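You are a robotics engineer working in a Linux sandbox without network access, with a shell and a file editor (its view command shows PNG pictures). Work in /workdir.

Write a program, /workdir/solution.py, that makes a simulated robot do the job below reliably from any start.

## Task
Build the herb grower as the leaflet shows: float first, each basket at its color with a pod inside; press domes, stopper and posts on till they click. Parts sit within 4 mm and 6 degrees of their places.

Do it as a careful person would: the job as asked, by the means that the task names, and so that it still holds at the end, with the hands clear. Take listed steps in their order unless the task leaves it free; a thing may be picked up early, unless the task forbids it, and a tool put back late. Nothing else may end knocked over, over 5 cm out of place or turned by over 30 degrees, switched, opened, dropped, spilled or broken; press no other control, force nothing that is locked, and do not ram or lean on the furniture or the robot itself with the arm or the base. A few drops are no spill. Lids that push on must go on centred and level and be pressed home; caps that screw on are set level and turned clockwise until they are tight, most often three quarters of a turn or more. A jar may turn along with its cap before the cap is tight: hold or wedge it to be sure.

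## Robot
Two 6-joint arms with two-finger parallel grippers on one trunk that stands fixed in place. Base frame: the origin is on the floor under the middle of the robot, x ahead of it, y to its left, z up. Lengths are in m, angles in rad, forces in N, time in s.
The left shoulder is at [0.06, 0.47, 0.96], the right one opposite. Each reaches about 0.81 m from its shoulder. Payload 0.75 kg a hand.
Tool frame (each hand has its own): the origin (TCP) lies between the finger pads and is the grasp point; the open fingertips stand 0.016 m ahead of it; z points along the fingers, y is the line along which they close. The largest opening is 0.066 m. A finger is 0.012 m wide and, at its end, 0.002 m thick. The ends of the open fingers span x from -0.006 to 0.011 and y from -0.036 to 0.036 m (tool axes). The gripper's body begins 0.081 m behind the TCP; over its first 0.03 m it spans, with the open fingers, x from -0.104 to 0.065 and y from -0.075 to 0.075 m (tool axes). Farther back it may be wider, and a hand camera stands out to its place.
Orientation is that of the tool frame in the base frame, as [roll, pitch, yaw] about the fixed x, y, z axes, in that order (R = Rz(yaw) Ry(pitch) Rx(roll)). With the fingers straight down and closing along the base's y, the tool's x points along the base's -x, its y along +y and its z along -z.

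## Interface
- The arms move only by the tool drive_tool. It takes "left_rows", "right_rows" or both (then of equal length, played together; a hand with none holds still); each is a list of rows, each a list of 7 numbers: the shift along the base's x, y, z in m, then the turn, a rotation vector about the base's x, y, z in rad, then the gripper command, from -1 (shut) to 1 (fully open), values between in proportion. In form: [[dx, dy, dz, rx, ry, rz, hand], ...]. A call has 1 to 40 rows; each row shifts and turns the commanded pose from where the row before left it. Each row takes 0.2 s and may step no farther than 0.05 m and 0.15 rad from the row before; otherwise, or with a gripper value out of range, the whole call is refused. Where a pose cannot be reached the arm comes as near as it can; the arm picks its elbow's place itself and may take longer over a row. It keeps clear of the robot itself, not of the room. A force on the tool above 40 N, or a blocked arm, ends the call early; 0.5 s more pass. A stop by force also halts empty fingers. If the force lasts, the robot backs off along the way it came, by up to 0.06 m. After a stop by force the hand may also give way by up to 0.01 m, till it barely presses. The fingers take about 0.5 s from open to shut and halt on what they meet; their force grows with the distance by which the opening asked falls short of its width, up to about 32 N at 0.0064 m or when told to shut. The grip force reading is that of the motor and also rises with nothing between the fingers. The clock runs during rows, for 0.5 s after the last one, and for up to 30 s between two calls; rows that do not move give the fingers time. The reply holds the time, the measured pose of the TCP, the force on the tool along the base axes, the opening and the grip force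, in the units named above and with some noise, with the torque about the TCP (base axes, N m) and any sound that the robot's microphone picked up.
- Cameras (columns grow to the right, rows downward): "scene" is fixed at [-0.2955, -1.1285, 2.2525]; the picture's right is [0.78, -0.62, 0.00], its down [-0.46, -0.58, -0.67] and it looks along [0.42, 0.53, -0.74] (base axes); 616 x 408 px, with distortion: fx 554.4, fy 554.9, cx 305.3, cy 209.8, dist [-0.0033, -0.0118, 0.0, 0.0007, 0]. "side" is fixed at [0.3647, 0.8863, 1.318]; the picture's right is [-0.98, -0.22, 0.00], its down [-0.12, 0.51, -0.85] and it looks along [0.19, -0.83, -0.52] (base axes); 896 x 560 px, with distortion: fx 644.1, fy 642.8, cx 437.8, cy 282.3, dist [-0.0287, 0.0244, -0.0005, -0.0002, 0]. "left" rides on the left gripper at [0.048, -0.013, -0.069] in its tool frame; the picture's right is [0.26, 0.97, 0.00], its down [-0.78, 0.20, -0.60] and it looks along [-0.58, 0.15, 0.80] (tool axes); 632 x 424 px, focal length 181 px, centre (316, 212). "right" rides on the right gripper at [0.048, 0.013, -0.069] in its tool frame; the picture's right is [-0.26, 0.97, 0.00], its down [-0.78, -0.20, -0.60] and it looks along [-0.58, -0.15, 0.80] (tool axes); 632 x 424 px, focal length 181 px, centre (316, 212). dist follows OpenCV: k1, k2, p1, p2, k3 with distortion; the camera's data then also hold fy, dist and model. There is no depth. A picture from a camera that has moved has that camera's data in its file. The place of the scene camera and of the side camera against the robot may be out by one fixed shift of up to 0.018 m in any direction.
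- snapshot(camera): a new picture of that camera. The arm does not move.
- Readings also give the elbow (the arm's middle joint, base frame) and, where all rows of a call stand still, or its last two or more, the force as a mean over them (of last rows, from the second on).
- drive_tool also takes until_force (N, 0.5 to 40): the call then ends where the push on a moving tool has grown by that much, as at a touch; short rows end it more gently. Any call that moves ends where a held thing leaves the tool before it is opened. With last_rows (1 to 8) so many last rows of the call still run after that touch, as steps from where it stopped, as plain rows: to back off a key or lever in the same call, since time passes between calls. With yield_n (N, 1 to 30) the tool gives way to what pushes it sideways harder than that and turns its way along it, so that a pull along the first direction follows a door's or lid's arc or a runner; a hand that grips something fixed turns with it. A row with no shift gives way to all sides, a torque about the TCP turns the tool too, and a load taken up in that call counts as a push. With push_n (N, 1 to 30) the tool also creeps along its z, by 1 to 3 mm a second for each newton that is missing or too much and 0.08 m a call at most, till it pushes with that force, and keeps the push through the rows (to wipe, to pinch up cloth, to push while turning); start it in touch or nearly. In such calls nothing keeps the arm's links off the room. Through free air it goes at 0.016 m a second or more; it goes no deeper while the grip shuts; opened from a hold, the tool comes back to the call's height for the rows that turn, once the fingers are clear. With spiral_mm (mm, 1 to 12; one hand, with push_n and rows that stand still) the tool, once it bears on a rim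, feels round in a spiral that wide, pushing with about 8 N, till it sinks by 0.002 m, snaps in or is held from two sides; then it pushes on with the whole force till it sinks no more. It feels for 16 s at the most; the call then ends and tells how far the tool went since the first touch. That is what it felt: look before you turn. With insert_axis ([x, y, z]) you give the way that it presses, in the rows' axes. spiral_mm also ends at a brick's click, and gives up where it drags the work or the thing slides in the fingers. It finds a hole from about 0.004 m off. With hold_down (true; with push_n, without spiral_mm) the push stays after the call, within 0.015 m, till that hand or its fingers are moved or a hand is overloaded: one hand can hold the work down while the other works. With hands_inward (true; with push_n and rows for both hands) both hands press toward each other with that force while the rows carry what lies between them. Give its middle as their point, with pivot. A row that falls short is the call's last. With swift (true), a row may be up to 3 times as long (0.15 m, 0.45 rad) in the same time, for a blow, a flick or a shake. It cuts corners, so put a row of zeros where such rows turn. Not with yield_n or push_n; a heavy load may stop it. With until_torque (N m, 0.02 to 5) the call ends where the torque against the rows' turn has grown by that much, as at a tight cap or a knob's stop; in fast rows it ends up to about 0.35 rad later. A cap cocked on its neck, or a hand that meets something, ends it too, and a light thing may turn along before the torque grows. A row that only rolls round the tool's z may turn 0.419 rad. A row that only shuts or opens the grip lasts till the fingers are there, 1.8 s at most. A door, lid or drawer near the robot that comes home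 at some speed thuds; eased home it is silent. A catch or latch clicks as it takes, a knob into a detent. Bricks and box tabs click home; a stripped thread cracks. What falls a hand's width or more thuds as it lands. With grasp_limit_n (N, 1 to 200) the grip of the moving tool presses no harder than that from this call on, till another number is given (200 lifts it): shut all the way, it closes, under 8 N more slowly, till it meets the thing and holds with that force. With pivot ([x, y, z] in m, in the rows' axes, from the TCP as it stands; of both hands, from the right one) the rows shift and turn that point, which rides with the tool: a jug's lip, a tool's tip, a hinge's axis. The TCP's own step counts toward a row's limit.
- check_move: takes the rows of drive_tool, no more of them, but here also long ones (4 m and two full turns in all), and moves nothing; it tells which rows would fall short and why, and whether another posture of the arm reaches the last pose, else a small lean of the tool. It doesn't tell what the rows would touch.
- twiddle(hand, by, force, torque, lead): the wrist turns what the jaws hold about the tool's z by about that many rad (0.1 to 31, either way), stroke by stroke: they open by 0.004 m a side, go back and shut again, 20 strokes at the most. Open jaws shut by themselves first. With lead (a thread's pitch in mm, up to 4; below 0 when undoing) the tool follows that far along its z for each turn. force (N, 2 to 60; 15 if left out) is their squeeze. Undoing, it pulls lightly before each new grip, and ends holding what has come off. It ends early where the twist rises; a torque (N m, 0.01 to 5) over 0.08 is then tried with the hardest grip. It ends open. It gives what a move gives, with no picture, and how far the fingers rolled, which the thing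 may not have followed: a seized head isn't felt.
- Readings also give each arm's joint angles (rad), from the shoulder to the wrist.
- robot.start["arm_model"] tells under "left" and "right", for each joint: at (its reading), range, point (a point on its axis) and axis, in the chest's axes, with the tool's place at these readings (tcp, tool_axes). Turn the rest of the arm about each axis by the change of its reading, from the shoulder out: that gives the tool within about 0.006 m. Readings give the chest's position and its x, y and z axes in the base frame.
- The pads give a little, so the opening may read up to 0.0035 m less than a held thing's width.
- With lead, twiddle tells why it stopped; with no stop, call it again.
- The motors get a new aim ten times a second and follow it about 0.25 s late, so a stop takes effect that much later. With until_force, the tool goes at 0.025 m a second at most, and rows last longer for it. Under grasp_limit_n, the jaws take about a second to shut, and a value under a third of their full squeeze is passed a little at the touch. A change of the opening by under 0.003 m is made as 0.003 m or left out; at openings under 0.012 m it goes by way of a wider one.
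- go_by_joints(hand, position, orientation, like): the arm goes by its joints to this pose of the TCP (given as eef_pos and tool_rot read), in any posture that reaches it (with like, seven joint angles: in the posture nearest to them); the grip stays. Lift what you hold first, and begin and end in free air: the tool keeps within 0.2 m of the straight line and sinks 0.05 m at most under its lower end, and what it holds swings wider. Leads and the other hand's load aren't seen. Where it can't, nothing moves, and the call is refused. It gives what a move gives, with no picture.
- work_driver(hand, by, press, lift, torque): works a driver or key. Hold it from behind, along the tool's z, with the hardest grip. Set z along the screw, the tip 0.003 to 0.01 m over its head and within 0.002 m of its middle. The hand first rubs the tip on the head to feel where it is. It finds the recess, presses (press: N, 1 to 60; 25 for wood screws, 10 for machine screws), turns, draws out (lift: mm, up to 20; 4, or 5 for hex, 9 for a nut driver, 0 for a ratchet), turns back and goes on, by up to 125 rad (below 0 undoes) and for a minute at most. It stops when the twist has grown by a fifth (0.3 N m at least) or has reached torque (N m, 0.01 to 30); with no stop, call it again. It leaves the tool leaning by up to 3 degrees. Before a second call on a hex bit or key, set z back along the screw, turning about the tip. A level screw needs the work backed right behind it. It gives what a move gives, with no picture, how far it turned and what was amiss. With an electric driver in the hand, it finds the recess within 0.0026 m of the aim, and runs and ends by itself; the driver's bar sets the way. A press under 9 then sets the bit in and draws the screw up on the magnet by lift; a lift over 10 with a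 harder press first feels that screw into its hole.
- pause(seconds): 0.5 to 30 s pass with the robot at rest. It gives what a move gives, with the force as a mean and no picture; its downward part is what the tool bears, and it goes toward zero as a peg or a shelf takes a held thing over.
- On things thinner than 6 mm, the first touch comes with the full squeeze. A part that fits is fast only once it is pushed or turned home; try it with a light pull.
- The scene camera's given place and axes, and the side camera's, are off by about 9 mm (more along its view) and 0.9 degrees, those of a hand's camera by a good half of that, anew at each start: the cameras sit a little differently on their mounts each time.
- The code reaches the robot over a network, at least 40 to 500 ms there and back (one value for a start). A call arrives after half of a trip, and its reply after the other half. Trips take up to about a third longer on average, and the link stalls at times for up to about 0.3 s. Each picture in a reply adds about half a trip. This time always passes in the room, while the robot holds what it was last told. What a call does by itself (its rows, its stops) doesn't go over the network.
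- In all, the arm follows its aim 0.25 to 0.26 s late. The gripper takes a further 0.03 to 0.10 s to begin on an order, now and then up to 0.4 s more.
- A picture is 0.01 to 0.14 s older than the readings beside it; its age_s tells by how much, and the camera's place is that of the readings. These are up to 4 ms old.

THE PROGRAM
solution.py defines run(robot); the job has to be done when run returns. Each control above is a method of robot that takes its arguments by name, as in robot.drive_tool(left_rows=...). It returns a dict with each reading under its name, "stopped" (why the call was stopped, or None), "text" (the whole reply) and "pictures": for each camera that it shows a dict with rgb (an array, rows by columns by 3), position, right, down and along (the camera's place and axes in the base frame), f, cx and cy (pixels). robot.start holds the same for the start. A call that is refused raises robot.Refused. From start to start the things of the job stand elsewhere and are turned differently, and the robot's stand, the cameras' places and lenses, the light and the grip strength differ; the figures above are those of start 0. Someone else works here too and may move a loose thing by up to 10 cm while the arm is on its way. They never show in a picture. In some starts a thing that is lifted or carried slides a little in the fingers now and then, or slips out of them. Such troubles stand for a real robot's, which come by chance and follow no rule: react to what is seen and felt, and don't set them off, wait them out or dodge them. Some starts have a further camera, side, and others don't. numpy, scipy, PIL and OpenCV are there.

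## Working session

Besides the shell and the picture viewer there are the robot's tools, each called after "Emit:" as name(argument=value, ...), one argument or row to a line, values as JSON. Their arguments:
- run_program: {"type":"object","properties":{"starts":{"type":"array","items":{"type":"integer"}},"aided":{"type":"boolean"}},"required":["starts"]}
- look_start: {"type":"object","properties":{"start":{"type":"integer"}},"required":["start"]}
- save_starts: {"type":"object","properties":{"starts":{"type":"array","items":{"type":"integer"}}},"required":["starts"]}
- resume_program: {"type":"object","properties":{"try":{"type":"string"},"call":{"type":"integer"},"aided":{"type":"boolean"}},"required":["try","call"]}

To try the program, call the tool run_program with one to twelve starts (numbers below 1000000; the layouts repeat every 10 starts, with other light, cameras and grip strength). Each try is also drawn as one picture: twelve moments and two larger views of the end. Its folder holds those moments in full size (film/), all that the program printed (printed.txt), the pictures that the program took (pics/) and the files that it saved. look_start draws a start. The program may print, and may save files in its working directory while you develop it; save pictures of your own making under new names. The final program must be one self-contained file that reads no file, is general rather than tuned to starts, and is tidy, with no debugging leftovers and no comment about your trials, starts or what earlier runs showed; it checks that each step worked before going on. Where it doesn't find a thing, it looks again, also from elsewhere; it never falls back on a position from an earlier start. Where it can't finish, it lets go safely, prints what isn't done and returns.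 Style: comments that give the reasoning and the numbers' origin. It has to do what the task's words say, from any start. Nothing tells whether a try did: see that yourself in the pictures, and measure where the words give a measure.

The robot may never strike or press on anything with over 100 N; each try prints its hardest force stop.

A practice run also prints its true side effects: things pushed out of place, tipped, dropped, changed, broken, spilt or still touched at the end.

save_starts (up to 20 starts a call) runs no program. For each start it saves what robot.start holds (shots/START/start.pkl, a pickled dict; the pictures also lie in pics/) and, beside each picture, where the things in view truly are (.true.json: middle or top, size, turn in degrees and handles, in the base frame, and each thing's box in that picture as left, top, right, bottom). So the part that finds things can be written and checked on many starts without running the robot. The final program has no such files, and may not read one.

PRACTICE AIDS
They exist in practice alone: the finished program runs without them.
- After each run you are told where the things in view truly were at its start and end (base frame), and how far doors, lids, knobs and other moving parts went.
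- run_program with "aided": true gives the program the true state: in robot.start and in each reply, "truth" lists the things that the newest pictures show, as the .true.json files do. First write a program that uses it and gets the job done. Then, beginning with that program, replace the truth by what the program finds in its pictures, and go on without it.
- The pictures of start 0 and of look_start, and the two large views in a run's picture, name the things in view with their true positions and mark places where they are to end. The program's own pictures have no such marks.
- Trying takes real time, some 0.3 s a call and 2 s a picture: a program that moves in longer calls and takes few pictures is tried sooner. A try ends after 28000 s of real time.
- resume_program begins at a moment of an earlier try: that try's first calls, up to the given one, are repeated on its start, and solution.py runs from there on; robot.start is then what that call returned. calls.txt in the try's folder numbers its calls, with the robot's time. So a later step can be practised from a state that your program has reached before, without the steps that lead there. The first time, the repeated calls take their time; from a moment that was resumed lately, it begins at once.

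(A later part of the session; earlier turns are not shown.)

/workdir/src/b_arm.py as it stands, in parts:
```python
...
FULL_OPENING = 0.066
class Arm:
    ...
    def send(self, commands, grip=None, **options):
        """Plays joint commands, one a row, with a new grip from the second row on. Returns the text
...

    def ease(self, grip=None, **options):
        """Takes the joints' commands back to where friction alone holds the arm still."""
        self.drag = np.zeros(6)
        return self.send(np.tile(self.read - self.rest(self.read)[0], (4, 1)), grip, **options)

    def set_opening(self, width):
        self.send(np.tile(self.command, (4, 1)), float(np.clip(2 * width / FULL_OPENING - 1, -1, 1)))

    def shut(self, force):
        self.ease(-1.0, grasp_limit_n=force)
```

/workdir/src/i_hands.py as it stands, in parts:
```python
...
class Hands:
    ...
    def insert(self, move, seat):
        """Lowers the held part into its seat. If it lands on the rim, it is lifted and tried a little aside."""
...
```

```bash
cd /workdir && python - <<'EOF'
import sys
sys.path.insert(0,'dev'); from ed import *
sub('b_arm','''    def ease(self, grip=None, **options):''','''    def ease(self):''')
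sub('b_arm','''(4, 1)), grip, **options)
''','''(4, 1)))
''')
sub('b_arm','''    def set_opening(self, width):
        self.send(np.tile(self.command, (4, 1)), float(np.clip(2 * width / FULL_OPENING - 1, -1, 1)))
''','''    def set_opening(self, width, **options):
        self.send(np.tile(self.command, (4, 1)), float(np.clip(2 * width / FULL_OPENING - 1, -1, 1)), **options)
''')
sub('b_arm','''        self.ease(-1.0, grasp_limit_n=force)''','''        self.set_opening(0, grasp_limit_n=force)''')
EOF
./build.sh; tail -16 src/b_arm.py
cat > dev/shutdrift.py <<'EOF'
import re,glob,sys,numpy as np
D=[]
for f in sum([glob.glob(f'runs/{n}_start*/out.txt') for n in sys.argv[1:]],[]):
    last=None
    for l in open(f,errors='ignore'):
        m=re.match(r'\d+ down \[([^\]]*)\]',l)
        if m: last=np.array(m[1].split(),float)
        m=re.match(r'\d+ shut .*\[([^\]]*)\]',l)
        if m and last is not None: D.append(last[:3]-np.array(m[1].split(),float)[:3])
D=np.array(D); print(len(D),'rise',np.percentile(D[:,2],[1,10,50,90,97,99]).round(1),'aside',np.percentile(np.hypot(*D[:,:2].T),[50,90,99]).round(1))
EOF
python dev/shutdrift.py 021 023
(timeout 500 python dev/fake2.py 20 21 22 23 24 > /tmp/fa.txt 2>&1 & timeout 500 python dev/fake2.py 25 26 27 28 29 > /tmp/fb.txt 2>&1; wait; cut -c1-150 /tmp/fa.txt /tmp/fb.txt | grep -v pull | head -40)
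```

```text
2675 solution.py
    def press(self, over, force, at):
        """Bears down with a force, at a point of the tool frame, keeping over a pose. The joints'
        commands run ahead by just what that force bends them, so that nothing pushes sideways."""
        target = shifted(over, (self.tcp[2] - over[2, 3] - 1.5 * MM) * UP)
        return self.follow(self.line(target), pace=1 * MM, free=False, push=self.give(self.q, -force * UP, at))

    def ease(self):
        """Takes the joints' commands back to where friction alone holds the arm still."""
        self.drag = np.zeros(6)
        return self.send(np.tile(self.read - self.rest(self.read)[0], (4, 1)))

    def set_opening(self, width, **options):
        self.send(np.tile(self.command, (4, 1)), float(np.clip(2 * width / FULL_OPENING - 1, -1, 1)), **options)

    def shut(self, force):
        self.set_opening(0, grasp_limit_n=force)
785 rise [-1.  -0.1  0.2  1.2  2.8  4.3] aside [0.4 1.  2.1]
640 improvise yellow basket [24.  6.  0. 11. 17. 41. 46. 48.] 3.9
998 TROUBLE the dome does not click
20 sim 2210 cpu 49
21 sim 1880 cpu 37
22 sim 1525 cpu 30
23 sim 1895 cpu 40
24 sim 1951 cpu 41
586 improvise yellow basket [ 46.   6.  -1.  14.  -9.  52. -31.  66.] 3.5
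25 sim 2148 cpu 43
26 sim 1985 cpu 43
27 sim 2043 cpu 44
28 sim 1882 cpu 41
29 sim 1900 cpu 43
```

Emit:
run_program(
  starts=[430,431,432,433,434,435,436,437,438,439,441,442],
  aided=true,
)

```text
start 430: the program ran to its end; ended at 2163 s after 995 calls; force stops 0; side effects: none; picture: runs/024_start430/film.png
truly, at the start (base frame, m): stoneware trough middle [0.559, 0.074, 0.773], turned 27.0 degrees; level float middle [0.561, -0.13, 0.79], turned -98.0 degrees; planting deck middle [0.571, 0.437, 0.761], turned 0.0 degrees; green seed basket middle [0.665, -0.387, 0.769], turned -19.0 degrees; peat pod middle [0.457, -0.257, 0.771], turned -90.0 degrees; purple seed basket middle [0.457, -0.327, 0.781], turned -90.0 degrees; peat pod middle [0.533, -0.257, 0.771], turned -90.0 degrees; yellow seed basket middle [0.769, -0.345, 0.758], turned -129.0 degrees; peat pod middle [0.581, -0.26, 0.771], turned 80.0 degrees; red seed basket middle [0.533, -0.327, 0.781], turned -90.0 degrees; peat pod middle [0.685, -0.257, 0.771], turned -90.0 degrees; lamp bar middle [0.571, 0.33, 0.768], turned 0.0 degrees; humidity dome middle [0.457, -0.19, 0.764], turned -90.0 degrees; humidity dome middle [0.533, -0.19, 0.764], turned -90.0 degrees; humidity dome middle [0.609, -0.19, 0.764], turned -90.0 degrees; humidity dome middle [0.719, -0.176, 0.764], turned 108.0 degrees
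truly, at the end (base frame, m): stoneware trough middle [0.497, 0.13, 0.773], turned 26.0 degrees; level float middle [0.581, 0.195, 0.79], turned -6.0 degrees; planting deck middle [0.497, 0.131, 0.807], turned 26.0 degrees; green seed basket middle [0.404, 0.095, 0.801], turned -161.0 degrees; peat pod middle [0.404, 0.095, 0.8], turned 124.0 degrees; purple seed basket middle [0.451, 0.118, 0.801], turned 126.0 degrees; peat pod middle [0.451, 0.118, 0.8], turned 125.0 degrees; yellow seed basket middle [0.498, 0.14, 0.801], turned 114.0 degrees; peat pod middle [0.499, 0.139, 0.8], turned 130.0 degrees; red seed basket middle [0.545, 0.162, 0.801], turned 28.0 degrees; peat pod middle [0.546, 0.163, 0.8], turned -75.0 degrees; lamp bar middle [0.496, 0.131, 0.938], turned 26.0 degrees; humidity dome middle [0.404, 0.095, 0.834], turned 111.0 degrees; humidity dome middle [0.451, 0.118, 0.834], turned -132.0 degrees; humidity dome middle [0.498, 0.14, 0.834], turned -72.0 degrees; humidity dome middle [0.545, 0.162, 0.834], turned 152.0 degrees

start 431: the program ran to its end; ended at 2346 s after 1059 calls; force stops 0; side effects: none; picture: runs/024_start431/film.png
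truly, at the start (base frame, m): stoneware trough middle [0.497, 0.064, 0.773], turned -37.0 degrees; level float middle [0.62, -0.147, 0.79], turned 109.0 degrees; planting deck middle [0.571, 0.437, 0.761], turned 0.0 degrees; green seed basket middle [0.609, -0.347, 0.781], turned -90.0 degrees; peat pod middle [0.412, -0.271, 0.771], turned -2.0 degrees; purple seed basket middle [0.457, -0.347, 0.781], turned -90.0 degrees; peat pod middle [0.496, -0.291, 0.771], turned -178.0 degrees; yellow seed basket middle [0.685, -0.347, 0.781], turned -90.0 degrees; peat pod middle [0.609, -0.277, 0.771], turned -90.0 degrees; red seed basket middle [0.533, -0.347, 0.781], turned -90.0 degrees; peat pod middle [0.724, -0.28, 0.771], turned 167.0 degrees; lamp bar middle [0.571, 0.33, 0.768], turned 0.0 degrees; humidity dome middle [0.457, -0.21, 0.764], turned -90.0 degrees; humidity dome middle [0.533, -0.21, 0.764], turned -90.0 degrees; humidity dome middle [0.609, -0.21, 0.764], turned -90.0 degrees; humidity dome middle [0.685, -0.21, 0.764], turned -90.0 degrees
truly, at the end (base frame, m): stoneware trough middle [0.474, 0.108, 0.773], turned 6.0 degrees; level float middle [0.574, 0.14, 0.79], turned 174.0 degrees; planting deck middle [0.474, 0.107, 0.807], turned 6.0 degrees; green seed basket middle [0.375, 0.104, 0.801], turned 112.0 degrees; peat pod middle [0.375, 0.104, 0.8], turned -171.0 degrees; purple seed basket middle [0.426, 0.109, 0.801], turned 112.0 degrees; peat pod middle [0.426, 0.109, 0.8], turned 55.0 degrees; yellow seed basket middle [0.478, 0.115, 0.801], turned -104.0 degrees; peat pod middle [0.479, 0.116, 0.8], turned -107.0 degrees; red seed basket middle [0.53, 0.12, 0.801], turned 24.0 degrees; peat pod middle [0.53, 0.119, 0.8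], turned -155.0 degrees; lamp bar middle [0.476, 0.107, 0.938], turned 6.0 degrees; humidity dome middle [0.375, 0.104, 0.834], turned 89.0 degrees; humidity dome middle [0.426, 0.109, 0.834], turned 150.0 degrees; humidity dome middle [0.478, 0.115, 0.834], turned 127.0 degrees; humidity dome middle [0.53, 0.12, 0.834], turned 46.0 degrees

start 432: the program ran to its end; ended at 1700 s after 734 calls; force stops 0; side effects: none; picture: runs/024_start432/film.png
truly, at the start (base frame, m): stoneware trough middle [0.572, 0.001, 0.773], turned -133.0 degrees; level float middle [0.649, -0.194, 0.79], turned 100.0 degrees; planting deck middle [0.623, 0.389, 0.761], turned 1.0 degrees; green seed basket middle [0.659, -0.397, 0.781], turned -90.0 degrees; peat pod middle [0.535, -0.359, 0.772], turned -82.0 degrees; purple seed basket middle [0.418, -0.379, 0.754], turned 96.0 degrees; peat pod middle [0.583, -0.327, 0.771], turned -90.0 degrees; yellow seed basket middle [0.735, -0.397, 0.781], turned -90.0 degrees; peat pod middle [0.627, -0.319, 0.771], turned -7.0 degrees; red seed basket middle [0.583, -0.397, 0.781], turned -90.0 degrees; peat pod middle [0.761, -0.341, 0.771], turned 155.0 degrees; lamp bar middle [0.626, 0.282, 0.768], turned 1.0 degrees; humidity dome middle [0.501, -0.282, 0.764], turned 17.0 degrees; humidity dome middle [0.583, -0.26, 0.764], turned -90.0 degrees; humidity dome middle [0.659, -0.26, 0.764], turned -90.0 degrees; humidity dome middle [0.736, -0.283, 0.764], turned -160.0 degrees
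truly, at the end (base frame, m): stoneware trough middle [0.469, 0.032, 0.773], turned -107.0 degrees; level float middle [0.46, -0.073, 0.79], turned 175.0 degrees; planting deck middle [0.469, 0.032, 0.807], turned -107.0 degrees; green seed basket middle [0.505, 0.125, 0.801], turned -3.0 degrees; peat pod middle [0.506, 0.124, 0.8], turned 77.0 degrees; purple seed basket middle [0.492, 0.076, 0.801], turned 1.0 degrees; peat pod middle [0.491, 0.077, 0.8], turned 37.0 degrees; yellow seed basket middle [0.476, 0.026, 0.801], turned -76.0 degrees; peat pod middle [0.476, 0.026, 0.8], turned 75.0 degrees; red seed basket middle [0.461, -0.023, 0.801], turned -44.0 degrees; peat pod middle [0.461, -0.022, 0.8], turned -132.0 degrees; lamp bar middle [0.469, 0.031, 0.938], turned -107.0 degrees; humidity dome middle [0.505, 0.125, 0.834], turned 157.0 degrees; humidity dome middle [0.492, 0.076, 0.834], turned 21.0 degrees; humidity dome middle [0.476, 0.026, 0.834], turned -51.0 degrees; humidity dome middle [0.461, -0.023, 0.834], turned -94.0 degrees

start 433: the program did not end by itself; ended at 1373 s after 598 calls; force stops 0; side effects: none; picture: runs/024_start433/film.png
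truly, at the start (base frame, m): stoneware trough middle [0.491, 0.167, 0.773], turned -140.0 degrees; level float middle [0.612, -0.056, 0.79], turned -86.0 degrees; planting deck middle [0.521, 0.537, 0.761], turned 0.0 degrees; green seed basket middle [0.587, -0.251, 0.781], turned -86.0 degrees; peat pod middle [0.386, -0.19, 0.771], turned 175.0 degrees; purple seed basket middle [0.436, -0.261, 0.781], turned -86.0 degrees; peat pod middle [0.452, -0.134, 0.771], turned -7.0 degrees; yellow seed basket middle [0.663, -0.245, 0.781], turned -86.0 degrees; peat pod middle [0.582, -0.181, 0.771], turned -86.0 degrees; red seed basket middle [0.512, -0.256, 0.781], turned -86.0 degrees; peat pod middle [0.658, -0.175, 0.771], turned -86.0 degrees; lamp bar middle [0.521, 0.43, 0.768], turned 0.0 degrees; humidity dome middle [0.38, -0.122, 0.764], turned -41.0 degrees; humidity dome middle [0.502, -0.119, 0.764], turned -86.0 degrees; humidity dome middle [0.559, -0.093, 0.764], turned 167.0 degrees; humidity dome middle [0.653, -0.108, 0.764], turned -86.0 degrees
truly, at the end (base frame, m): stoneware trough middle [0.49, 0.168, 0.773], turned -140.0 degrees; level float middle [0.426, 0.085, 0.79], turned -76.0 degrees; planting deck middle [0.49, 0.167, 0.807], turned -140.0 degrees; green seed basket middle [0.572, 0.226, 0.801], turned 90.0 degrees; peat pod middle [0.573, 0.226, 0.8], turned 19.0 degrees; purple seed basket middle [0.532, 0.191, 0.801], turned -35.0 degrees; peat pod middle [0.533, 0.192, 0.8], turned 33.0 degrees; yellow seed basket middle [0.492, 0.159, 0.801], turned -29.0 degrees; peat pod middle [0.493, 0.16, 0.8], turned -37.0 degrees; red seed basket middle [0.452, 0.124, 0.801], turned 1.0 degrees; peat pod middle [0.357, 0.021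, 0.751], turned -81.0 degrees; lamp bar middle [0.521, 0.43, 0.768], turned 0.0 degrees; humidity dome middle [0.38, -0.122, 0.764], turned -41.0 degrees; humidity dome middle [0.502, -0.12, 0.764], turned -86.0 degrees; humidity dome middle [0.559, -0.093, 0.764], turned 167.0 degrees; humidity dome middle [0.653, -0.109, 0.764], turned -86.0 degrees

start 434: the program ran to its end; ended at 2139 s after 979 calls; force stops 0; side effects: none; picture: runs/024_start434/film.png
truly, at the start (base frame, m): stoneware trough middle [0.538, 0.169, 0.773], turned -151.0 degrees; level float middle [0.591, -0.038, 0.79], turned -111.0 degrees; planting deck middle [0.571, 0.537, 0.761], turned 0.0 degrees; green seed basket middle [0.609, -0.247, 0.781], turned -90.0 degrees; peat pod middle [0.422, -0.195, 0.771], turned 45.0 degrees; purple seed basket middle [0.457, -0.247, 0.781], turned -90.0 degrees; peat pod middle [0.533, -0.177, 0.771], turned -90.0 degrees; yellow seed basket middle [0.78, -0.282, 0.757], turned -113.0 degrees; peat pod middle [0.585, -0.188, 0.771], turned -7.0 degrees; red seed basket middle [0.533, -0.247, 0.781], turned -90.0 degrees; peat pod middle [0.685, -0.177, 0.771], turned -90.0 degrees; lamp bar middle [0.571, 0.43, 0.768], turned 0.0 degrees; humidity dome middle [0.4, -0.114, 0.762], turned -161.0 degrees; humidity dome middle [0.553, -0.092, 0.764], turned 6.0 degrees; humidity dome middle [0.609, -0.11, 0.764], turned -90.0 degrees; humidity dome middle [0.685, -0.11, 0.764], turned -90.0 degrees
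truly, at the end (base frame, m): stoneware trough middle [0.537, 0.17, 0.773], turned -150.0 degrees; level float middle [0.459, 0.099, 0.79], turned -82.0 degrees; planting deck middle [0.538, 0.17, 0.807], turned -150.0 degrees; green seed basket middle [0.629, 0.212, 0.801], turned 82.0 degrees; peat pod middle [0.629, 0.211, 0.8], turned -3.0 degrees; purple seed basket middle [0.584, 0.186, 0.801], turned -149.0 degrees; peat pod middle [0.584, 0.187, 0.8], turned 114.0 degrees; yellow seed basket middle [0.538, 0.161, 0.801], turned 178.0 degrees; peat pod middle [0.539, 0.16, 0.8], turned 106.0 degrees; red seed basket middle [0.493, 0.134, 0.801], turned -61.0 degrees; peat pod middle [0.494, 0.134, 0.8], turned -114.0 degrees; lamp bar middle [0.539, 0.169, 0.938], turned -151.0 degrees; humidity dome middle [0.629, 0.212, 0.834], turned -83.0 degrees; humidity dome middle [0.584, 0.186, 0.834], turned 45.0 degrees; humidity dome middle [0.538, 0.161, 0.834], turned 6.0 degrees; humidity dome middle [0.493, 0.134, 0.834], turned -10.0 degrees

start 435: the program ran to its end; ended at 2398 s after 1117 calls; force stops 0; side effects: none; picture: runs/024_start435/film.png
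truly, at the start (base frame, m): stoneware trough middle [0.591, 0.194, 0.773], turned -157.0 degrees; level float middle [0.65, -0.06, 0.79], turned -90.0 degrees; planting deck middle [0.571, 0.537, 0.761], turned 0.0 degrees; green seed basket middle [0.613, -0.252, 0.781], turned -90.0 degrees; peat pod middle [0.488, -0.181, 0.771], turned 48.0 degrees; purple seed basket middle [0.461, -0.252, 0.781], turned -90.0 degrees; peat pod middle [0.537, -0.182, 0.771], turned -90.0 degrees; yellow seed basket middle [0.689, -0.252, 0.781], turned -90.0 degrees; peat pod middle [0.613, -0.182, 0.771], turned -90.0 degrees; red seed basket middle [0.537, -0.252, 0.781], turned -90.0 degrees; peat pod middle [0.689, -0.182, 0.771], turned -90.0 degrees; lamp bar middle [0.571, 0.43, 0.768], turned 0.0 degrees; humidity dome middle [0.427, -0.083, 0.764], turned -67.0 degrees; humidity dome middle [0.536, -0.115, 0.764], turned -90.0 degrees; humidity dome middle [0.612, -0.115, 0.764], turned -90.0 degrees; humidity dome middle [0.688, -0.115, 0.764], turned -90.0 degrees
truly, at the end (base frame, m): stoneware trough middle [0.52, 0.226, 0.773], turned -142.0 degrees; level float middle [0.454, 0.145, 0.79], turned -51.0 degrees; planting deck middle [0.52, 0.225, 0.807], turned -142.0 degrees; green seed basket middle [0.605, 0.281, 0.801], turned -8.0 degrees; peat pod middle [0.605, 0.281, 0.8], turned 164.0 degrees; purple seed basket middle [0.564, 0.248, 0.801], turned -127.0 degrees; peat pod middle [0.563, 0.248, 0.8], turned -32.0 degrees; yellow seed basket middle [0.523, 0.216, 0.801], turned -36.0 degrees; peat pod middle [0.524, 0.217, 0.8], turned -44.0 degrees; red seed basket middle [0.482, 0.184, 0.801], turned -33.0 degrees; peat pod middle [0.483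, 0.184, 0.8], turned -45.0 degrees; lamp bar middle [0.52, 0.225, 0.938], turned -141.0 degrees; humidity dome middle [0.605, 0.281, 0.834], turned 29.0 degrees; humidity dome middle [0.564, 0.248, 0.834], turned -107.0 degrees; humidity dome middle [0.523, 0.216, 0.834], turned -69.0 degrees; humidity dome middle [0.482, 0.184, 0.834], turned -56.0 degrees

start 436: the program ran to its end; ended at 2118 s after 1040 calls; force stops 0; side effects: none; picture: runs/024_start436/film.png
truly, at the start (base frame, m): stoneware trough middle [0.551, 0.208, 0.773], turned -132.0 degrees; level float middle [0.558, -0.005, 0.79], turned 153.0 degrees; planting deck middle [0.52, 0.589, 0.761], turned 4.0 degrees; green seed basket middle [0.563, -0.203, 0.781], turned -89.0 degrees; peat pod middle [0.383, -0.147, 0.771], turned 168.0 degrees; purple seed basket middle [0.411, -0.205, 0.781], turned -89.0 degrees; peat pod middle [0.486, -0.134, 0.771], turned -89.0 degrees; yellow seed basket middle [0.639, -0.202, 0.781], turned -89.0 degrees; peat pod middle [0.562, -0.133, 0.771], turned -89.0 degrees; red seed basket middle [0.487, -0.204, 0.781], turned -89.0 degrees; peat pod middle [0.638, -0.132, 0.771], turned -89.0 degrees; lamp bar middle [0.528, 0.482, 0.768], turned 4.0 degrees; humidity dome middle [0.38, -0.08, 0.764], turned -129.0 degrees; humidity dome middle [0.485, -0.067, 0.764], turned -89.0 degrees; humidity dome middle [0.561, -0.066, 0.764], turned -89.0 degrees; humidity dome middle [0.653, -0.034, 0.764], turned 32.0 degrees
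truly, at the end (base frame, m): stoneware trough middle [0.551, 0.208, 0.773], turned -131.0 degrees; level float middle [0.5, 0.116, 0.79], turned -158.0 degrees; planting deck middle [0.551, 0.208, 0.807], turned -131.0 degrees; green seed basket middle [0.624, 0.278, 0.801], turned -168.0 degrees; peat pod middle [0.625, 0.277, 0.8], turned 45.0 degrees; purple seed basket middle [0.589, 0.238, 0.801], turned -161.0 degrees; peat pod middle [0.59, 0.238, 0.8], turned 101.0 degrees; yellow seed basket middle [0.555, 0.2, 0.801], turned -68.0 degrees; peat pod middle [0.555, 0.199, 0.8], turned -63.0 degrees; red seed basket middle [0.521, 0.161, 0.801], turned -18.0 degrees; peat pod middle [0.52, 0.161, 0.8], turned -34.0 degrees; lamp bar middle [0.551, 0.207, 0.938], turned -131.0 degrees; humidity dome middle [0.624, 0.278, 0.834], turned -39.0 degrees; humidity dome middle [0.589, 0.238, 0.834], turned -44.0 degrees; humidity dome middle [0.555, 0.2, 0.834], turned 133.0 degrees; humidity dome middle [0.521, 0.161, 0.834], turned 74.0 degrees

start 437: the program ran to its end; ended at 2280 s after 1061 calls; force stops 0; side effects: none; picture: runs/024_start437/film.png
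truly, at the start (base frame, m): stoneware trough middle [0.502, 0.202, 0.773], turned -26.0 degrees; level float middle [0.562, 0.067, 0.753], turned 27.0 degrees; planting deck middle [0.522, 0.588, 0.761], turned 1.0 degrees; green seed basket middle [0.559, -0.202, 0.781], turned -90.0 degrees; peat pod middle [0.409, -0.056, 0.771], turned 96.0 degrees; purple seed basket middle [0.407, -0.201, 0.781], turned -90.0 degrees; peat pod middle [0.457, -0.122, 0.771], turned 44.0 degrees; yellow seed basket middle [0.727, -0.263, 0.757], turned -116.0 degrees; peat pod middle [0.511, -0.125, 0.771], turned -130.0 degrees; red seed basket middle [0.483, -0.202, 0.781], turned -90.0 degrees; peat pod middle [0.668, -0.141, 0.771], turned -116.0 degrees; lamp bar middle [0.525, 0.481, 0.768], turned 1.0 degrees; humidity dome middle [0.349, -0.073, 0.762], turned -15.0 degrees; humidity dome middle [0.484, -0.065, 0.764], turned -90.0 degrees; humidity dome middle [0.56, -0.065, 0.764], turned -90.0 degrees; humidity dome middle [0.661, -0.036, 0.764], turned -170.0 degrees
truly, at the end (base frame, m): stoneware trough middle [0.501, 0.202, 0.773], turned -26.0 degrees; level float middle [0.605, 0.177, 0.79], turned -98.0 degrees; planting deck middle [0.502, 0.202, 0.807], turned -26.0 degrees; green seed basket middle [0.416, 0.252, 0.801], turned 80.0 degrees; peat pod middle [0.464, 0.23, 0.8], turned -104.0 degrees; purple seed basket middle [0.463, 0.229, 0.801], turned 74.0 degrees; peat pod middle [0.416, 0.253, 0.8], turned -163.0 degrees; yellow seed basket middle [0.51, 0.207, 0.801], turned 79.0 degrees; peat pod middle [0.51, 0.207, 0.8], turned 27.0 degrees; red seed basket middle [0.556, 0.184, 0.801], turned -172.0 degrees; peat pod middle [0.556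, 0.184, 0.8], turned 160.0 degrees; lamp bar middle [0.501, 0.202, 0.938], turned -25.0 degrees; humidity dome middle [0.416, 0.252, 0.834], turned -118.0 degrees; humidity dome middle [0.463, 0.229, 0.834], turned 56.0 degrees; humidity dome middle [0.51, 0.207, 0.834], turned 66.0 degrees; humidity dome middle [0.556, 0.184, 0.834], turned 131.0 degrees

start 438: the program ran to its end; ended at 1958 s after 924 calls; force stops 0; side effects: none; picture: runs/024_start438/film.png
truly, at the start (base frame, m): stoneware trough middle [0.55, 0.199, 0.773], turned -175.0 degrees; level float middle [0.564, 0.014, 0.79], turned -10.0 degrees; planting deck middle [0.521, 0.587, 0.761], turned 0.0 degrees; green seed basket middle [0.559, -0.197, 0.781], turned -90.0 degrees; peat pod middle [0.407, -0.127, 0.771], turned -90.0 degrees; purple seed basket middle [0.407, -0.197, 0.781], turned -90.0 degrees; peat pod middle [0.516, -0.128, 0.771], turned -79.0 degrees; yellow seed basket middle [0.685, -0.279, 0.758], turned 5.0 degrees; peat pod middle [0.559, -0.127, 0.771], turned -90.0 degrees; red seed basket middle [0.483, -0.197, 0.781], turned -90.0 degrees; peat pod middle [0.626, -0.154, 0.771], turned 151.0 degrees; lamp bar middle [0.521, 0.48, 0.768], turned 0.0 degrees; humidity dome middle [0.393, -0.064, 0.764], turned 32.0 degrees; humidity dome middle [0.483, -0.06, 0.764], turned -90.0 degrees; humidity dome middle [0.559, -0.06, 0.764], turned -90.0 degrees; humidity dome middle [0.634, -0.08, 0.764], turned 18.0 degrees
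truly, at the end (base frame, m): stoneware trough middle [0.55, 0.199, 0.773], turned -175.0 degrees; level float middle [0.45, 0.167, 0.79], turned -171.0 degrees; planting deck middle [0.55, 0.199, 0.807], turned -175.0 degrees; green seed basket middle [0.651, 0.2, 0.801], turned -84.0 degrees; peat pod middle [0.651, 0.199, 0.8], turned -67.0 degrees; purple seed basket middle [0.599, 0.194, 0.801], turned -30.0 degrees; peat pod middle [0.599, 0.194, 0.8], turned 158.0 degrees; yellow seed basket middle [0.548, 0.189, 0.801], turned 84.0 degrees; peat pod middle [0.548, 0.188, 0.8], turned -73.0 degrees; red seed basket middle [0.496, 0.185, 0.801], turned -74.0 degrees; peat pod middle [0.497, 0.185, 0.8], turned 174.0 degrees; lamp bar middle [0.521, 0.48, 0.768], turned 0.0 degrees; humidity dome middle [0.651, 0.2, 0.834], turned 63.0 degrees; humidity dome middle [0.599, 0.194, 0.834], turned -62.0 degrees; humidity dome middle [0.548, 0.189, 0.834], turned -90.0 degrees; humidity dome middle [0.496, 0.185, 0.834], turned 13.0 degrees
Traceback (most recent call last):
  File "solution.py", line 2646, in run
    job.build()
    ~~~~~~~~~^^
  File "solution.py", line 2626, in build
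    self.mount(thing, seat)
    ~~~~~~~~~~^^^^^^^^^^^^^
  File "solution.py", line 2585, in mount
    self.secure(thing, seat)
    ~~~~~~~~~~~^^^^^^^^^^^^^
  File "solution.py", line 2559, in secure
    move, clicks = self.planner.pushing(thing), [arm.clicks for arm in self.arms]
                   ~~~~~~~~~~~~~~~~~~~~^^^^^^^
  File "solution.py", line 1573, in pushing
    raise Trouble(f"no hand can press on the {thing.name}")
<run_path>.Trouble: no hand can press on the post
Stopped because no hand can press on the post. Not done: post, post, lamp bar.

start 439: the program ran to its end; ended at 2279 s after 944 calls; force stops 0; side effects: none; picture: runs/024_start439/film.png
truly, at the start (base frame, m): stoneware trough middle [0.489, 0.088, 0.773], turned 44.0 degrees; level float middle [0.581, -0.145, 0.79], turned -80.0 degrees; planting deck middle [0.571, 0.437, 0.761], turned 0.0 degrees; green seed basket middle [0.602, -0.355, 0.781], turned -91.0 degrees; peat pod middle [0.451, -0.282, 0.771], turned -91.0 degrees; purple seed basket middle [0.45, -0.352, 0.781], turned -91.0 degrees; peat pod middle [0.527, -0.283, 0.771], turned -91.0 degrees; yellow seed basket middle [0.756, -0.324, 0.758], turned 139.0 degrees; peat pod middle [0.603, -0.285, 0.771], turned -91.0 degrees; red seed basket middle [0.526, -0.353, 0.781], turned -91.0 degrees; peat pod middle [0.714, -0.306, 0.771], turned 128.0 degrees; lamp bar middle [0.571, 0.33, 0.768], turned 0.0 degrees; humidity dome middle [0.467, -0.226, 0.764], turned 161.0 degrees; humidity dome middle [0.529, -0.216, 0.764], turned -91.0 degrees; humidity dome middle [0.605, -0.218, 0.764], turned -91.0 degrees; humidity dome middle [0.681, -0.219, 0.764], turned -91.0 degrees
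truly, at the end (base frame, m): stoneware trough middle [0.48, 0.108, 0.773], turned 31.0 degrees; level float middle [0.557, 0.179, 0.79], turned -19.0 degrees; planting deck middle [0.48, 0.108, 0.807], turned 31.0 degrees; green seed basket middle [0.39, 0.065, 0.801], turned -6.0 degrees; peat pod middle [0.39, 0.064, 0.8], turned -16.0 degrees; purple seed basket middle [0.435, 0.09, 0.801], turned -91.0 degrees; peat pod middle [0.436, 0.089, 0.8], turned 121.0 degrees; yellow seed basket middle [0.48, 0.117, 0.801], turned 166.0 degrees; peat pod middle [0.48, 0.118, 0.8], turned -71.0 degrees; red seed basket middle [0.524, 0.143, 0.801], turned 6.0 degrees; peat pod middle [0.524, 0.142, 0.8], turned -168.0 degrees; lamp bar middle [0.48, 0.109, 0.938], turned 31.0 degrees; humidity dome middle [0.39, 0.065, 0.834], turned 129.0 degrees; humidity dome middle [0.435, 0.09, 0.834], turned 150.0 degrees; humidity dome middle [0.48, 0.117, 0.834], turned -123.0 degrees; humidity dome middle [0.524, 0.143, 0.834], turned -55.0 degrees

start 441: the program ran to its end; ended at 2054 s after 966 calls; force stops 0; side effects: none; picture: runs/024_start441/film.png
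truly, at the start (base frame, m): stoneware trough middle [0.497, 0.064, 0.773], turned -37.0 degrees; level float middle [0.62, -0.147, 0.79], turned 109.0 degrees; planting deck middle [0.571, 0.437, 0.761], turned 0.0 degrees; green seed basket middle [0.609, -0.347, 0.781], turned -90.0 degrees; peat pod middle [0.412, -0.271, 0.771], turned -2.0 degrees; purple seed basket middle [0.457, -0.347, 0.781], turned -90.0 degrees; peat pod middle [0.496, -0.291, 0.771], turned -178.0 degrees; yellow seed basket middle [0.685, -0.347, 0.781], turned -90.0 degrees; peat pod middle [0.609, -0.277, 0.771], turned -90.0 degrees; red seed basket middle [0.533, -0.347, 0.781], turned -90.0 degrees; peat pod middle [0.724, -0.28, 0.771], turned 167.0 degrees; lamp bar middle [0.571, 0.33, 0.768], turned 0.0 degrees; humidity dome middle [0.457, -0.21, 0.764], turned -90.0 degrees; humidity dome middle [0.533, -0.21, 0.764], turned -90.0 degrees; humidity dome middle [0.609, -0.21, 0.764], turned -90.0 degrees; humidity dome middle [0.685, -0.21, 0.764], turned -90.0 degrees
truly, at the end (base frame, m): stoneware trough middle [0.474, 0.11, 0.773], turned 5.0 degrees; level float middle [0.575, 0.14, 0.79], turned 175.0 degrees; planting deck middle [0.475, 0.11, 0.807], turned 6.0 degrees; green seed basket middle [0.376, 0.107, 0.801], turned 112.0 degrees; peat pod middle [0.376, 0.107, 0.8], turned -171.0 degrees; purple seed basket middle [0.427, 0.112, 0.801], turned 112.0 degrees; peat pod middle [0.428, 0.112, 0.8], turned 12.0 degrees; yellow seed basket middle [0.477, 0.118, 0.801], turned -126.0 degrees; peat pod middle [0.476, 0.118, 0.8], turned -99.0 degrees; red seed basket middle [0.53, 0.122, 0.801], turned 8.0 degrees; peat pod middle [0.53, 0.122, 0.8],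 turned -152.0 degrees; lamp bar middle [0.476, 0.109, 0.938], turned 6.0 degrees; humidity dome middle [0.376, 0.107, 0.834], turned 89.0 degrees; humidity dome middle [0.427, 0.112, 0.834], turned 92.0 degrees; humidity dome middle [0.477, 0.118, 0.834], turned -168.0 degrees; humidity dome middle [0.53, 0.122, 0.834], turned -79.0 degrees

start 442: the program ran to its end; ended at 1877 s after 750 calls; force stops 0; side effects: none; picture: runs/024_start442/film.png
truly, at the start (base frame, m): stoneware trough middle [0.572, 0.001, 0.773], turned -133.0 degrees; level float middle [0.649, -0.194, 0.79], turned 100.0 degrees; planting deck middle [0.623, 0.389, 0.761], turned 1.0 degrees; green seed basket middle [0.659, -0.397, 0.781], turned -90.0 degrees; peat pod middle [0.535, -0.359, 0.772], turned -82.0 degrees; purple seed basket middle [0.418, -0.379, 0.754], turned 96.0 degrees; peat pod middle [0.583, -0.327, 0.771], turned -90.0 degrees; yellow seed basket middle [0.735, -0.397, 0.781], turned -90.0 degrees; peat pod middle [0.627, -0.319, 0.771], turned -7.0 degrees; red seed basket middle [0.583, -0.397, 0.781], turned -90.0 degrees; peat pod middle [0.761, -0.341, 0.771], turned 155.0 degrees; lamp bar middle [0.626, 0.282, 0.768], turned 1.0 degrees; humidity dome middle [0.501, -0.282, 0.764], turned 17.0 degrees; humidity dome middle [0.583, -0.26, 0.764], turned -90.0 degrees; humidity dome middle [0.659, -0.26, 0.764], turned -90.0 degrees; humidity dome middle [0.736, -0.283, 0.764], turned -160.0 degrees
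truly, at the end (base frame, m): stoneware trough middle [0.477, 0.029, 0.773], turned -108.0 degrees; level float middle [0.467, -0.076, 0.79], turned 174.0 degrees; planting deck middle [0.478, 0.029, 0.807], turned -108.0 degrees; green seed basket middle [0.515, 0.121, 0.801], turned -3.0 degrees; peat pod middle [0.515, 0.121, 0.8], turned 65.0 degrees; purple seed basket middle [0.5, 0.073, 0.801], turned -3.0 degrees; peat pod middle [0.5, 0.073, 0.8], turned 34.0 degrees; yellow seed basket middle [0.483, 0.022, 0.801], turned -46.0 degrees; peat pod middle [0.483, 0.022, 0.8], turned 69.0 degrees; red seed basket middle [0.469, -0.027, 0.801], turned -41.0 degrees; peat pod middle [0.47, -0.026, 0.8], turned -131.0 degrees; lamp bar middle [0.478, 0.027, 0.938], turned -108.0 degrees; humidity dome middle [0.515, 0.121, 0.834], turned 145.0 degrees; humidity dome middle [0.5, 0.073, 0.834], turned 21.0 degrees; humidity dome middle [0.483, 0.022, 0.834], turned -21.0 degrees; humidity dome middle [0.469, -0.027, 0.834], turned -93.0 degrees
```

```bash
cd /workdir && for d in runs/024_start*; do echo "$d snaps=$(grep -c 'heard: snap' $d/out.txt 2>/dev/null) thud=$(grep -c 'thud' $d/out.txt 2>/dev/null) rose=$(grep -c ' rose' $d/out.txt 2>/dev/null) printed=$(wc -c < $d/printed.txt)"; grep TROUBLE $d/out.txt 2>/dev/null| cut -c1-90 | head -8; done; ls runs/024_start433; tail -3 runs/024_start433/calls.txt | cut -c1-200; cat runs/024_start433/printed.txt | tail -5
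```

```text
runs/024_start430 snaps=7 thud=0 rose=0 printed=0
runs/024_start431 snaps=7 thud=0 rose=0 printed=0
376 TROUBLE the deck does not go in
runs/024_start432 snaps=7 thud=0 rose=1 printed=0
runs/024_start433 snaps=0 thud=0 rose=2 printed=0
606 TROUBLE the green basket is not where it was
661 TROUBLE the fingers did not close well on the green basket
1341 TROUBLE the fingers did not close well on the pod
1365 TROUBLE the fingers did not close well on the pod
runs/024_start434 snaps=7 thud=0 rose=0 printed=0
runs/024_start435 snaps=7 thud=0 rose=1 printed=0
470 TROUBLE the fingers did not close well on the purple basket
1179 TROUBLE the fingers did not close well on the pod
1752 TROUBLE the dome does not go in
runs/024_start436 snaps=7 thud=0 rose=2 printed=0
1825 TROUBLE the stopper does not click
runs/024_start437 snaps=7 thud=0 rose=2 printed=0
729 TROUBLE the fingers did not close well on the yellow basket
runs/024_start438 snaps=5 thud=0 rose=1 printed=710
284 TROUBLE the float does not go in
836 TROUBLE the fingers did not close well on the yellow basket
1944 TROUBLE the post does not click
1951 TROUBLE no hand can press on the post
1951 TROUBLE no hand can press on the post
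1951 TROUBLE no hand can press on the post
1951 TROUBLE no hand can press on the post
1951 TROUBLE no hand can press on the post
runs/024_start439 snaps=7 thud=0 rose=1 printed=0
1856 TROUBLE the fingers did not close well on the dome
runs/024_start441 snaps=7 thud=0 rose=0 printed=0
runs/024_start442 snaps=7 thud=0 rose=1 printed=0
205 TROUBLE the trough is not where it was
calls.txt
film
film.png
log.pkl
notes.pkl
out.txt
pics
printed.txt
solution.py
596 1368.9 s snapshot
597 1372.8 s drive_tool
598 1373.0 s snapshot
```

```bash
cd /workdir && tail -32 runs/024_start433/out.txt | cut -c1-140; echo ------; grep -n '===== post' runs/024_start438/out.txt; awk '/===== post/{f=1} f' runs/024_start438/out.txt | grep -vE '^\S+\s+\[' | cut -c1-130 | head -48
```

```text
1305 pick pod left 1.2
1325 locate pod 0.84 0.8 lean 86.35 [356.6  20.5 751.7] [-22.7  -4.9  -9.7]
1325   [146] inspect
1325   [146] inspect
1325 confirm stopper 0.91 0.85 [-0.1 -0.1  0. ] [0. 0. 0.]
1325 pick pod left 4.2
1329 confirm pod 0.81 0.71 [-0.2 -0.7 -0.1] [ 0.   0.9 -0. ]
1329   [147] hover
1336 down [-2.5  1.3 -3.4  8.   2.6 -1.9] tilt 55.55
1337    ! 579 left hand out of reach, approached as far as the arm can: row 1 (row 1: the arm would meet the robot's body; short by 0.004 m 
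1337 down [-2.9  0.6 -3.1  8.9  4.6 -4.9] tilt 55.55
1339    ! 580 the left wrist leant on something, up to 5 N
1341    ! 581 the left wrist leant on something, up to 6 N
1341 TROUBLE the fingers did not close well on the pod
1348 locate pod 0.82 0.74 lean 86.64 [356.7  18.6 751.9] [ 0.3 -1.3  0.3]
1348   [149] inspect
1348   [149] inspect
1348 confirm stopper 0.94 0.89 [-0.1  0.4  0.5] [ 0.   0.  -0.4]
1348 pick pod left 4.25
1353 confirm pod 0.82 0.61 [-0.3 -0.8 -0.1] [-0.4  0.9 -0.8]
1353   [150] hover
1357    ! 589 the left wrist leant on something, up to 6 N
1358    ! 590 the left wrist leant on something, up to 5 N
1358 down [ -5.   -0.8  -9.6   3.4   3.8 -12.7] tilt 56.26
1360    ! 591 the left wrist leant on something, up to 6 N
1361    ! 592 the left wrist leant on something, up to 6 N
1361 down [ -6.4  -2.1 -10.5 -12.3   0.6  -8.4] tilt 56.26
1365 TROUBLE the fingers did not close well on the pod
1373 locate pod 0.83 0.73 lean 87.76 [356.7  18.5 752.3] [0.3 0.7 0.5]
1373   [152] inspect
1373   [152] inspect
1373 confirm stopper 0.93 0.89 [-0.2  0.1  0.1] [ 0.   0.  -0.2]
------
867:1862 ===== post
1862 ===== post
1871 seated? post [-0.1  0.4  0.7] 0.0 [0. 0.]
1871 confirm large tray 0.8 1 [ 0.2  0.  -0. ] [ 0.   0.  -0.1]
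1871 find post False 1.62 0.83 [470.8 421.1 748. ] [ 0.5 -0.2 57.3]
1871 pick post left 3.66
1877 confirm post 0.86 0.3 [ 0.1 -0.  -0. ] [0.1 0.1 0. ]
1881 down [ 1.1  0.3  1.4 -6.  -3.7  4.6] tilt 34.3
1883 down [-0.9 -0.7 -0.3  1.1  5.7  3.7] tilt 34.3
1885 shut post 13.6 14.8 30.6 [-0.7 -0.6  0.3 -2.9  1.5 -2.3]
1887 in hand post 1 1.83 0.77 0.01 [ 0.  -0.9 -0. ] w 13.6
1887 picked post askew False False -1.2 0.77
1887 place post left True 2.88
1896 in hand post 2 2.02 0.83 -0.01 [ 0.1 -0.9 -0.1] w 13.6
1896 confirm deck hidden
1896 confirm trough hidden
1899 above (0, 0) [ 0.   0.1 25.2 -1.  -5.9 -0.8] tilt 34.11
1900 lower 12.0 12.55 [-0.7 -0.7 12.5 -4.7 -2.2  0.9] [-13.8, 6.0, 1.4]
1902 lower 4.5 11.22 [  0.9  -2.   11.1  -2.  -14.1  -4.9] [-5.8, 1.5, 4.7]
1903 lower 4.5 10.4 [ 0.4 -0.7 10.3 -8.5 -8.1  6.2] [-9.3, 3.7, 4.7]
1905 press 4.8 [-1.   0.9 -4.4 -1.8  8.4  5.7] [-4.4, 0.6, 9.5] 13.6
1906 press 9.6 [-2.   0.9 -6.3  5.3  9.8  2.1] [-14.0, 6.6, 15.3] 13.6
1908 press 14.4 [ -5.8   2.1 -16.9  17.8  37.   -0.8] [-10.7, 4.4, 18.1] 13.6
1910 short -6.45 [-5.3  1.1 -6.4  9.7 25.6  4.2]
1920 confirm deck 0.91 1 [-0.2 -0.2  0. ] [ 0.  0. -0.]
1920 find post False 1.53 0.75 [691.3 213.8 774.8] [-2.8  0.9 57.2]
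1920 seated? post [ 0.2 -0.1  3.6] 2.96 [-0.7  0.3]
1926 confirm post 0.82 0.3 [ 0.6 -0.1  0. ] [ 0.   0.3 -0.3]
1932 down [-0.3  0.5  1.   3.5  0.6  3.5] tilt 37.69
1934 shut post 7.1 8.4 30.0 [-0.4  0.4  0.9  3.5  0.6  3.5]
1937    ! 915 stopped in row 3 (left hand): the held thing left the tool; the commanded pose is now the measured one
1937 press 6 [-1.6  1.1 -4.1  3.7  9.3 -0.1] [-11.1, 5.1, -2.6] 0.0
1939 pushed post [-2.9  1.  -0.2  1.5 11.6  4. ]
1944 TROUBLE the post does not click
1951 find post False 1.48 0.8 [690.5 213.7 774.4] [ 2.6 -1.6 57.2]
1951 seated? post [-0.6 -0.2  3.1] 3.06 [ 0.6 -0.5]
1951 TROUBLE no hand can press on the post
1951 TROUBLE no hand can press on the post
1951 TROUBLE no hand can press on the post
1951 TROUBLE no hand can press on the post
1951 TROUBLE no hand can press on the post
1951 TROUBLE no hand can press on the post
1951 TROUBLE no hand can press on the post
1951 TROUBLE no hand can press on the post
1951 TROUBLE no hand can press on the post
1951 TROUBLE no hand can press on the post
1951 TROUBLE no hand can press on the post
1951 TROUBLE no hand can press on the post
1951 TROUBLE no hand can press on the post
```

```bash
cd /workdir && cat dev/exact.py; grep -h -E "leant|robot's body" runs/0[12]*/out.txt | cut -c1-220 | sed 's/^[0-9]* *! [0-9]* //' | sort | uniq -c | sort -rn | head; grep -l -E "leant|robot's body" runs/0[12]*/out.txt; sed -n '/^def pushes_on/,/^$/p;/^def round_grasps/,/^$/p;/^def pinch/,/^$/p' src/c_shape.py
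```

```text
# exact replay of a logged run through the FINAL build: every call must equal the logged one. exact.py RUN
import sys,os,re,time,pickle,numpy as np,cv2,glob
sys.path.insert(0,'/workdir'); import util
d='/workdir/runs/'+sys.argv[1]; L=util.calls(d); P=util.pics(d,load=False)
src=open(sys.argv[2] if len(sys.argv)>2 else '/tmp/final.py').read(); G={}; exec(compile(src,'final','exec'),G)
class Done(BaseException): pass
class R:
    class Refused(Exception): pass
    def __init__(s):
        s.start=L[0][2]; s.k=0; s.p=0; s.worst=0
        for c,p in s.start['pictures'].items(): p['rgb']=cv2.imread(f'{d}/pics/000_{c}.png')[...,::-1].copy()
    def __getattr__(s,name):
        def f(**kw):
            s.k+=1; n,k0,rep=L[s.k]; ok=n==name and set(kw)==set(k0)
            for key in kw if ok else ():
                if key.endswith('rows'):
                    ok=np.shape(kw[key])==np.shape(k0[key])
                    if ok: e=np.abs(np.subtract(kw[key],k0[key])).max(); s.worst=max(s.worst,e); ok=e<3e-4
            if not ok: print('DIFFERS at call',s.k,'t',rep.get('time_s'),name,n,s.worst); raise Done
            if name=='snapshot':
                rep['pictures'][kw['camera']]['rgb']=cv2.imread(P[s.p]['file'])[...,::-1].copy(); s.p+=1
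            return rep
        return f
r=R(); t=time.time()
try: G['run'](r); print('same to the end',r.k,len(L)-1,'worst',r.worst)
except Done: pass
print('secs',round(time.time()-t))
      4 the left wrist leant on something, up to 6 N
      2 the left wrist leant on something, up to 5 N
      1 right hand out of reach, approached as far as the arm can: row 2 (row 2: the arm would meet the robot's body; short by 0.006 m and 0.0 rad)
      1 left hand out of reach, approached as far as the arm can: row 1 (row 1: the arm would meet the robot's body; short by 0.004 m and 0.0 rad) | the left wrist leant on something, up to 5 N
runs/023_start423/out.txt
runs/024_start433/out.txt
def pinch(point, heading, tilt, depth, width, play=11, cost=0.0):
    """A grasp whose fingertips go by a depth beyond a point of the thing."""
    R = tool_axes(heading * DEG, tilt * DEG)
    return Grasp(pose((point - R @ (TIP - depth * UP)) * MM, R), width * MM, (width + play) * MM, cost)

def round_grasps(low, width, *girths, back=60):
    """Grasps at all angles to a round thing's axis. From its top end the corners of the fingertips
    come down to the height low, tilted back by no more than back; at the edge of the reach they may also stop short.
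    From its side or foot they take it at one of the girths, each a height and a diameter."""
    grasps = []
    for tilt, short in [(tilt, 0) for tilt in range(-back, 61, 10)] + [(35, 0), (45, 0), (45, 6), (50, 6), (55, 6)]:
        across, along = abs(np.sin(tilt * DEG)), np.cos(tilt * DEG)
        height = low + (6 * along + TIP_REACH) * across
        grasps.append(pinch([0, 0, height], 0, tilt, 6 * across - short, width, cost=short / 8))
    return grasps + [pinch([0, 0, height], 0, side * tilt, 5, diameter, cost=0.2)
                     for height, diameter in girths for tilt in range(75, 151, 15) for side in (1, -1)]

def pushes_on(height, width=0):
    """Ways to press on a round thing at a height: the lower corner of the fingertips bears on its axis,
    or, with the fingers shut on a pin of that width, on the shoulder beside the pin."""
    pushes = []
    for tilt in range(-40, 41, 5):
        R, corner = tool_axes(0, tilt * DEG), TIP + [np.clip(tilt / 3, -TIP_REACH, TIP_REACH), 0, 0]
        pushes.append(Grasp(pose((height * UP - R @ corner) * MM, R), width * MM, 3 * width * MM))
    return pushes
```

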